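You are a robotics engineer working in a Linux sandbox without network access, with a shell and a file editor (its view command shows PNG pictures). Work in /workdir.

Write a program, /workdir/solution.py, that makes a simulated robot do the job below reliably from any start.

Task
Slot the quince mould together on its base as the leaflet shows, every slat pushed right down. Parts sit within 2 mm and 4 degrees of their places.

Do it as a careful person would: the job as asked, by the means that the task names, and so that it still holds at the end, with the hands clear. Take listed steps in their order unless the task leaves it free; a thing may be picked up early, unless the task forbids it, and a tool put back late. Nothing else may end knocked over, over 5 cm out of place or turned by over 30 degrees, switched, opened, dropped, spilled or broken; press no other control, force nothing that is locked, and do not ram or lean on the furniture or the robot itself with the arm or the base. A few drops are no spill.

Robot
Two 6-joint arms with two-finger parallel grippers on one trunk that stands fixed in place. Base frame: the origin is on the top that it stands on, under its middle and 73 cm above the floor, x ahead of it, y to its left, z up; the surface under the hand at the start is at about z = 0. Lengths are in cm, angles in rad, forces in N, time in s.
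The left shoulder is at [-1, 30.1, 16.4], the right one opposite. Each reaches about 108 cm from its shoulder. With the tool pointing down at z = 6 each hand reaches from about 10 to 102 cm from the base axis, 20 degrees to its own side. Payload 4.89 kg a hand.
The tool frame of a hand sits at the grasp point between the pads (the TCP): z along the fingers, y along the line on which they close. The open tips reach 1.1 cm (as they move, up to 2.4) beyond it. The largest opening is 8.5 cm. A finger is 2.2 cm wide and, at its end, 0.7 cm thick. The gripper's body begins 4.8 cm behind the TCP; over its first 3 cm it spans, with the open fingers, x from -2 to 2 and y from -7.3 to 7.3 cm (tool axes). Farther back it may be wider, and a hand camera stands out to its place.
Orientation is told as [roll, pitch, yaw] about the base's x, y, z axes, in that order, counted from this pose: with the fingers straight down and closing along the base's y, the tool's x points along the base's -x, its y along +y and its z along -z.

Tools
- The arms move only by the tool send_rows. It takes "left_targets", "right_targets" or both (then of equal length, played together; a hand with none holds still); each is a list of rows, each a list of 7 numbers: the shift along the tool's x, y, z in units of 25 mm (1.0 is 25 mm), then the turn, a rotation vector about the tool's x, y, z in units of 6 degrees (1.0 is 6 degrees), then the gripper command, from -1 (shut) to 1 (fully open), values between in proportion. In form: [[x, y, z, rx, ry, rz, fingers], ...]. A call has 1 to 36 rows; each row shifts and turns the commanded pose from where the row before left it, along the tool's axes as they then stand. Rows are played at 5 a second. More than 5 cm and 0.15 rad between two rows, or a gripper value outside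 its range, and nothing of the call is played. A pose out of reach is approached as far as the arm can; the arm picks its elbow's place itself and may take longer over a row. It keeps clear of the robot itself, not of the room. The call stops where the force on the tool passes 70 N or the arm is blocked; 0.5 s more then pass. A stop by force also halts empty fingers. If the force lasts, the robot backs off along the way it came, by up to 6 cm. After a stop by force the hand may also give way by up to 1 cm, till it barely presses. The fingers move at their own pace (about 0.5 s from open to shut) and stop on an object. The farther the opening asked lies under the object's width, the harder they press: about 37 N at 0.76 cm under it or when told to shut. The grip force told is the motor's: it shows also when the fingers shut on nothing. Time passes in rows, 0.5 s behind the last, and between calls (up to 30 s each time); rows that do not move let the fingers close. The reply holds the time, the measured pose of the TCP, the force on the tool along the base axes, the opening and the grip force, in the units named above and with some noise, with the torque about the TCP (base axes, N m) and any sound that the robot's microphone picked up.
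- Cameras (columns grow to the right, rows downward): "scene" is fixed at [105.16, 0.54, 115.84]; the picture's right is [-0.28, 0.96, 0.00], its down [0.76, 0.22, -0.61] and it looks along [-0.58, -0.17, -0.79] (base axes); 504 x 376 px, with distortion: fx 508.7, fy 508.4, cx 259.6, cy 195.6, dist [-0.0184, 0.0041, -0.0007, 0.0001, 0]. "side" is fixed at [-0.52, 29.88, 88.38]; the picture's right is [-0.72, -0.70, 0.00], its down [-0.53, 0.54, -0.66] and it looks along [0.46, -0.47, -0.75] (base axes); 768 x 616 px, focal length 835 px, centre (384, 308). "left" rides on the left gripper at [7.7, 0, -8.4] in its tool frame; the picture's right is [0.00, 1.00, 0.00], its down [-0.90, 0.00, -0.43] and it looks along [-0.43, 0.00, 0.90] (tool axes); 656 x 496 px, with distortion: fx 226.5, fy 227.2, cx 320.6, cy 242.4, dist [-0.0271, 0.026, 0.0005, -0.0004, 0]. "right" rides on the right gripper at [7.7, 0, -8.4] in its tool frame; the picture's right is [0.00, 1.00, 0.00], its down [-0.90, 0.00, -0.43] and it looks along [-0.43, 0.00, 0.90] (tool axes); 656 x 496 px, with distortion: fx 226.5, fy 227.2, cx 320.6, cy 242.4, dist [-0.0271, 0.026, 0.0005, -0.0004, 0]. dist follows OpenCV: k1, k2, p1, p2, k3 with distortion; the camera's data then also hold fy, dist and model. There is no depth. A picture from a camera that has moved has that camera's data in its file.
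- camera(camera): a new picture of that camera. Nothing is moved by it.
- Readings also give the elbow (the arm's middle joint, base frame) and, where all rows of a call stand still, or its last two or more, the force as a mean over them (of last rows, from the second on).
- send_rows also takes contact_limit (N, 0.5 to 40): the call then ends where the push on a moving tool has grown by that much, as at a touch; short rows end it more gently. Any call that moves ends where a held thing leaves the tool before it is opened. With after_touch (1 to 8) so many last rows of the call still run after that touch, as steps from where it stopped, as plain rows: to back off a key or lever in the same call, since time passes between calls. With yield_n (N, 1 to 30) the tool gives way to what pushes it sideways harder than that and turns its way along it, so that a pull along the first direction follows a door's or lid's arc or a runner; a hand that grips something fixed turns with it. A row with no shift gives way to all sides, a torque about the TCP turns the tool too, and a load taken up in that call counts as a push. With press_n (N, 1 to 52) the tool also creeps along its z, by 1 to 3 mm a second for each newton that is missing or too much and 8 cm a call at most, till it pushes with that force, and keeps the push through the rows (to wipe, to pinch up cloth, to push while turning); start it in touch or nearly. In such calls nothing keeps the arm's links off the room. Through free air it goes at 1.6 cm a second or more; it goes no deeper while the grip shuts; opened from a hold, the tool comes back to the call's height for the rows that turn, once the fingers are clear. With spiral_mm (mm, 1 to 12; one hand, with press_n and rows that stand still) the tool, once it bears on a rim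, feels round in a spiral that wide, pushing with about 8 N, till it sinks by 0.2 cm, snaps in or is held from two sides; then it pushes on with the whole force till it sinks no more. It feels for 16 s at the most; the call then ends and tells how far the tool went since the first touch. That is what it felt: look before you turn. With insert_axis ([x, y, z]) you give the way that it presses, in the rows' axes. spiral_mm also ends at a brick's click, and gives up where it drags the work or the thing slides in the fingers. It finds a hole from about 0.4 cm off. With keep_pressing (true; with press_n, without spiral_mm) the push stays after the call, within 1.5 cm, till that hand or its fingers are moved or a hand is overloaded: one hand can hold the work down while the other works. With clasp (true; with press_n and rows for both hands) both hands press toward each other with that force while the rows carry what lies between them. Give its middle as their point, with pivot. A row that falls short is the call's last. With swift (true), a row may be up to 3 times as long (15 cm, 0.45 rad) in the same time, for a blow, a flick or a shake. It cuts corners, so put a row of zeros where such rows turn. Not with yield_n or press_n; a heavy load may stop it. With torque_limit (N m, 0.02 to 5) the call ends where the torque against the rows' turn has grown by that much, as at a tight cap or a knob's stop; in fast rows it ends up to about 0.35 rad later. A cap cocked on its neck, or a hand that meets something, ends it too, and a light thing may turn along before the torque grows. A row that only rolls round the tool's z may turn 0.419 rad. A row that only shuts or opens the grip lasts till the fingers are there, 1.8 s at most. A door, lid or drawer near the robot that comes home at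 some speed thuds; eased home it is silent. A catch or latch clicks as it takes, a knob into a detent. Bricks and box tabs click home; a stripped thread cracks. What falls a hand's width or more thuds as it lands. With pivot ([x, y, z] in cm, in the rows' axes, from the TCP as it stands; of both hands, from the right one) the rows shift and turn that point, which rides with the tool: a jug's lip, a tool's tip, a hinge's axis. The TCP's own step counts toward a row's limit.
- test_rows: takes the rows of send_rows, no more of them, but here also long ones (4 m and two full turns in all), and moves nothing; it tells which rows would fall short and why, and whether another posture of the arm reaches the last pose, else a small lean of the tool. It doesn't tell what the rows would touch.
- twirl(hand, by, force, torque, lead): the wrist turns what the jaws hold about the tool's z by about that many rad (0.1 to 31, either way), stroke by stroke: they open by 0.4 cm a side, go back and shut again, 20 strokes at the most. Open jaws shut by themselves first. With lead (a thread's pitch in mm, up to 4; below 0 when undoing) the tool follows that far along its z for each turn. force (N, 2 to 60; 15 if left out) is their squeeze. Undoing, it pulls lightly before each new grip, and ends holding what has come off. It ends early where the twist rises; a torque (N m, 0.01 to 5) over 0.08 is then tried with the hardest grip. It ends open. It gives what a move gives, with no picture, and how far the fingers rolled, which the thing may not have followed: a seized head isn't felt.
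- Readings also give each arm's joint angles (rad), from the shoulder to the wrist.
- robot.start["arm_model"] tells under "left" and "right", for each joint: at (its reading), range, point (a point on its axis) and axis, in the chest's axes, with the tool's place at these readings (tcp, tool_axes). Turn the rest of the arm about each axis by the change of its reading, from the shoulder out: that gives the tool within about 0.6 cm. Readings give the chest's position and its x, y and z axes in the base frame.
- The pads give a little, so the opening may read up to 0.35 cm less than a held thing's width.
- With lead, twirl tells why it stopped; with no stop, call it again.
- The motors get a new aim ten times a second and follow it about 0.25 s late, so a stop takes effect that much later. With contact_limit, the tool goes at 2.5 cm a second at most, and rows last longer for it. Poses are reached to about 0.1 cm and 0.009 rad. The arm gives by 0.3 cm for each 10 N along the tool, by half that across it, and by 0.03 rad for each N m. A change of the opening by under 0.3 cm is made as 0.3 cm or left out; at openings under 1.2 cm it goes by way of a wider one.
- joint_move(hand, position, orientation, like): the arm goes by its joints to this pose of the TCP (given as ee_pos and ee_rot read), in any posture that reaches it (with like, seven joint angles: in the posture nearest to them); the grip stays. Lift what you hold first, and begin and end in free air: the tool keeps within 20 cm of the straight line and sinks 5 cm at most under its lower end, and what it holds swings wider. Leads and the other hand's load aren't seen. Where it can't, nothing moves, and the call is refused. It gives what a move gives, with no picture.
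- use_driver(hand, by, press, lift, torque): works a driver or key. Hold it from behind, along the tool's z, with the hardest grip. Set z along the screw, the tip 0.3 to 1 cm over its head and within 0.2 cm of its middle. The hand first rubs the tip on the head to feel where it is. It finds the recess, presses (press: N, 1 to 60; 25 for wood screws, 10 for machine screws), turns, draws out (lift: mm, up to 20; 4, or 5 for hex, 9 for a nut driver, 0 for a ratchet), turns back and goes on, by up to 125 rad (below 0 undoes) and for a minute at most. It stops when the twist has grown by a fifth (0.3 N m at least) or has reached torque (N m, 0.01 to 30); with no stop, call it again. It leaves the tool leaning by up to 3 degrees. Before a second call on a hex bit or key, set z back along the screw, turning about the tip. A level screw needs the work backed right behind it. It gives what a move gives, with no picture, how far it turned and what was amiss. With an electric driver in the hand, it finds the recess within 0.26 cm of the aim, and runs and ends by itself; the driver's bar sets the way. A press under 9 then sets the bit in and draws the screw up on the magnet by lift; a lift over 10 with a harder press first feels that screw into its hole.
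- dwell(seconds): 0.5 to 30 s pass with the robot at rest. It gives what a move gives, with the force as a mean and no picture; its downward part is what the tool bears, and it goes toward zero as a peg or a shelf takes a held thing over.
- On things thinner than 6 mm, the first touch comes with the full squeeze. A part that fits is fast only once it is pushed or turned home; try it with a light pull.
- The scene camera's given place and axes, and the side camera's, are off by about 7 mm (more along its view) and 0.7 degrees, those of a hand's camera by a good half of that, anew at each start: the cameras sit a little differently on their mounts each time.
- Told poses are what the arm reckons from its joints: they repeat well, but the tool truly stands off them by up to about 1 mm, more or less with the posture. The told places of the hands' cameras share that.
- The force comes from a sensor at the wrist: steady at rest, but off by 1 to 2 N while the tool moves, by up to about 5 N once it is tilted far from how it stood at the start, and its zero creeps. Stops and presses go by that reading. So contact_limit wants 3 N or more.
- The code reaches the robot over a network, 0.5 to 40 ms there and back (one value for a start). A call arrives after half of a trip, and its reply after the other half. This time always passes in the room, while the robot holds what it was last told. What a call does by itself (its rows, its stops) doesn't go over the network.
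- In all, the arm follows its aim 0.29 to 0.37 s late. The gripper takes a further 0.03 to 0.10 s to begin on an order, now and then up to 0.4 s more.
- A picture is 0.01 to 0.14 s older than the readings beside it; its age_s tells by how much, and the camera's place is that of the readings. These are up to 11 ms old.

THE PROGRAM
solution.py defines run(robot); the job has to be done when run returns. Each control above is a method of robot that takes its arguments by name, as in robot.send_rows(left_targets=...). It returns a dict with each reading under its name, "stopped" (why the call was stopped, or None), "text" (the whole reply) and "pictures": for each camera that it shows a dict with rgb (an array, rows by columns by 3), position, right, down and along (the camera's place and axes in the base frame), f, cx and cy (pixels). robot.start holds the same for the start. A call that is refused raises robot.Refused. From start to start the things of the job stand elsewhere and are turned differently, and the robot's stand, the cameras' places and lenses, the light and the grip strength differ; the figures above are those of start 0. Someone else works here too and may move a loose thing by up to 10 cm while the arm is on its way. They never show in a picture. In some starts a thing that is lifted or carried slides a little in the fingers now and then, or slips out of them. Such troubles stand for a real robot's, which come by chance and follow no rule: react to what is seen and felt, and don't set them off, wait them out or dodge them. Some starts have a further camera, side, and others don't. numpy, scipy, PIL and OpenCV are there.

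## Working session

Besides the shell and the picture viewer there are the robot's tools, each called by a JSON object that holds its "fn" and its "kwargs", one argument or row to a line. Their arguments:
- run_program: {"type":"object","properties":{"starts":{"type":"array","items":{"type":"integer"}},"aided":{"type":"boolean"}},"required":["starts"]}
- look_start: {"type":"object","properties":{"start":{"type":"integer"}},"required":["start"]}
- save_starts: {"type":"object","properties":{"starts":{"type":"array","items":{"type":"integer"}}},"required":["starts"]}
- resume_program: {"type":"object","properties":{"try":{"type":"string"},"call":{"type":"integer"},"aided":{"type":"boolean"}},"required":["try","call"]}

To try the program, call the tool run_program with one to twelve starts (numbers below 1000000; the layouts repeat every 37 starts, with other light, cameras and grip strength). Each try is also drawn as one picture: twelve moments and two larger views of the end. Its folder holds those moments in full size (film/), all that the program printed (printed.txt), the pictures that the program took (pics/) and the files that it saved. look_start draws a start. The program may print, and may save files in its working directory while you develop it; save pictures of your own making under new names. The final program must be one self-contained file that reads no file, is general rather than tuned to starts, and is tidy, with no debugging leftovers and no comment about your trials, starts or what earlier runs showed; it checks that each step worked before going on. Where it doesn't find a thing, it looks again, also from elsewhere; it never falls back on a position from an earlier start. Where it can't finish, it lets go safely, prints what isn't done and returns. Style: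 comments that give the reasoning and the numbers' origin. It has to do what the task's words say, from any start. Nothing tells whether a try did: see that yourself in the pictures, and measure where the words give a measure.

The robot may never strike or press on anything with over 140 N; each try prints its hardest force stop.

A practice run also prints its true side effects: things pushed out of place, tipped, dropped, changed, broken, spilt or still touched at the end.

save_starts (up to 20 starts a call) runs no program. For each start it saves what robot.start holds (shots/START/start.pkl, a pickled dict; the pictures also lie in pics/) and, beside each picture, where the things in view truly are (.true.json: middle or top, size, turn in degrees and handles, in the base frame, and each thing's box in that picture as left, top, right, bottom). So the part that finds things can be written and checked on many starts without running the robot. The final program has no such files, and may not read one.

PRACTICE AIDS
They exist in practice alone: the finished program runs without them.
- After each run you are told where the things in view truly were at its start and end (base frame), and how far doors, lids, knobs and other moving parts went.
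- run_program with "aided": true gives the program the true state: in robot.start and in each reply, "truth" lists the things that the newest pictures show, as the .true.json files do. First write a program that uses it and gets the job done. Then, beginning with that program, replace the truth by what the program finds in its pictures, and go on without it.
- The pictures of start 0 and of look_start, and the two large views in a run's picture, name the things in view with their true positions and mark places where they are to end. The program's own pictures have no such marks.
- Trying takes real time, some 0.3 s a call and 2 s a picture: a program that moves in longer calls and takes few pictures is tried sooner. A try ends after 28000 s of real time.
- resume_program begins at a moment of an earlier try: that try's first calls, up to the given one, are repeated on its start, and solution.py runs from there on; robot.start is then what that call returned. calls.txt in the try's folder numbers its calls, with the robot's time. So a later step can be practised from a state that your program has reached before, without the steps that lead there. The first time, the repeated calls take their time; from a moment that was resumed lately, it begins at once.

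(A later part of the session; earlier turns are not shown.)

View /workdir/tmp/a.png

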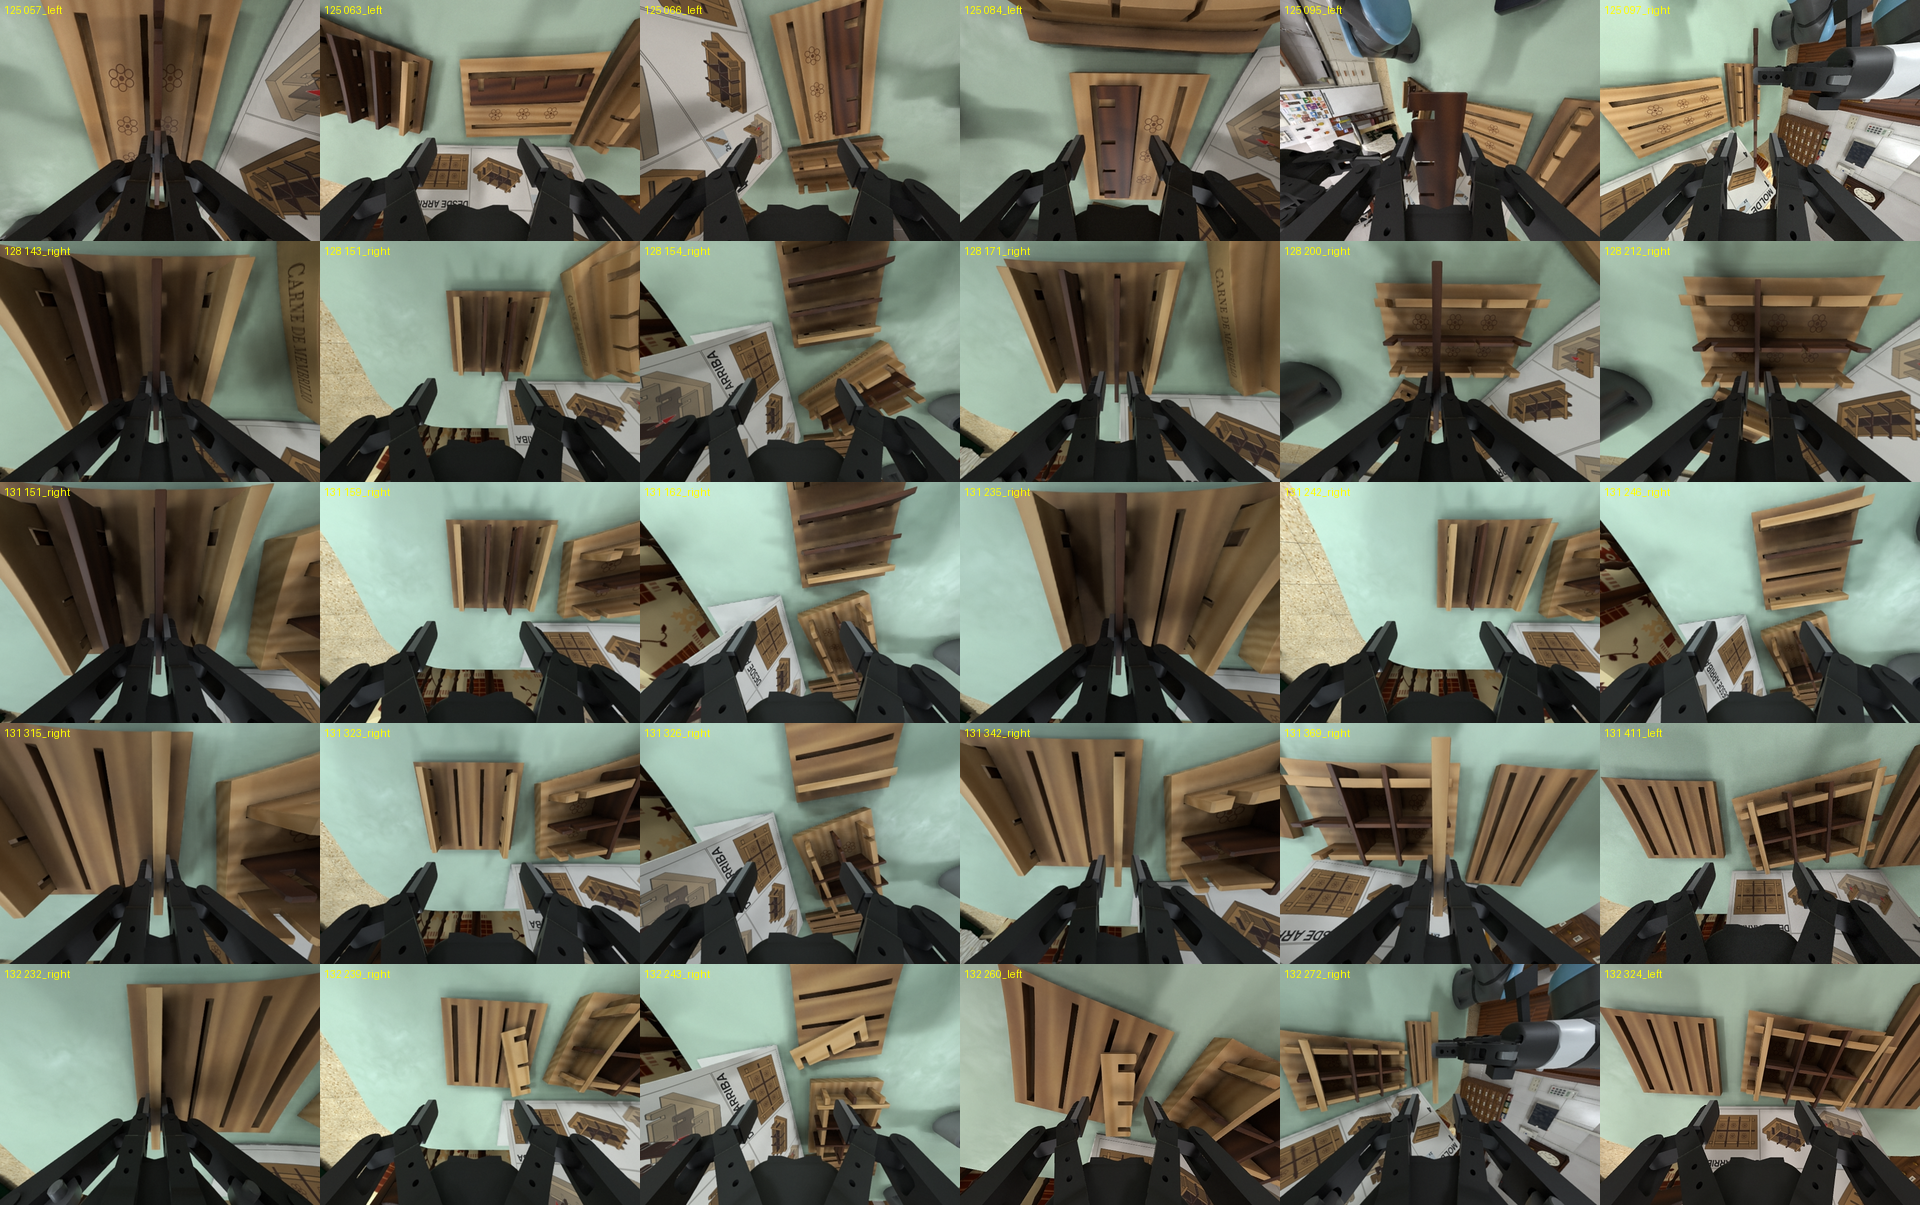

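View /workdir/tmp/b.png

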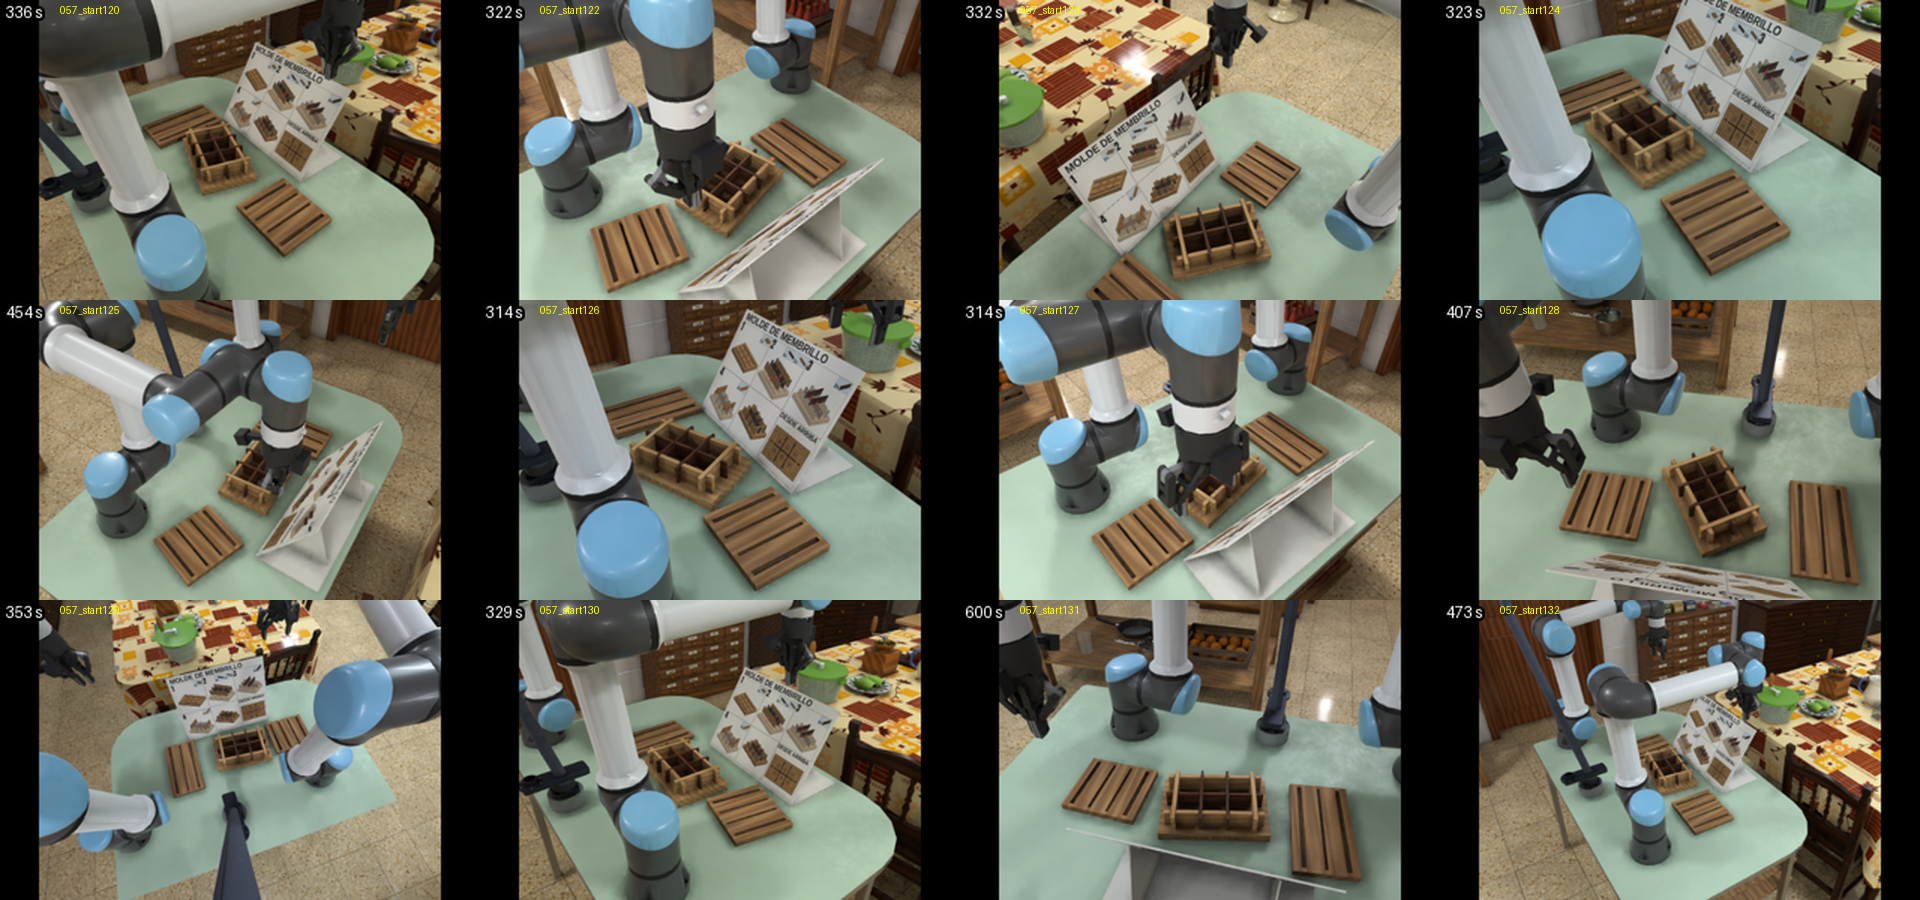

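```bash
cd /workdir; cmp solution.py runs/057_start132/solution.py && echo "solution.py is the file that was tried"; grep -nE "DBG|pickle|open\(|truth|\btrial|runs/" solution.py; grep -n "^import\|^from" solution.py
```

```text
solution.py is the file that was tried
12:from collections import namedtuple
13:from contextlib import suppress
14:from itertools import permutations, product
16:import cv2
17:import numpy as np
18:from numpy.linalg import inv, norm
19:from scipy.ndimage import gaussian_filter1d
20:from scipy.optimize import least_squares
21:from scipy.spatial.transform import Rotation
```

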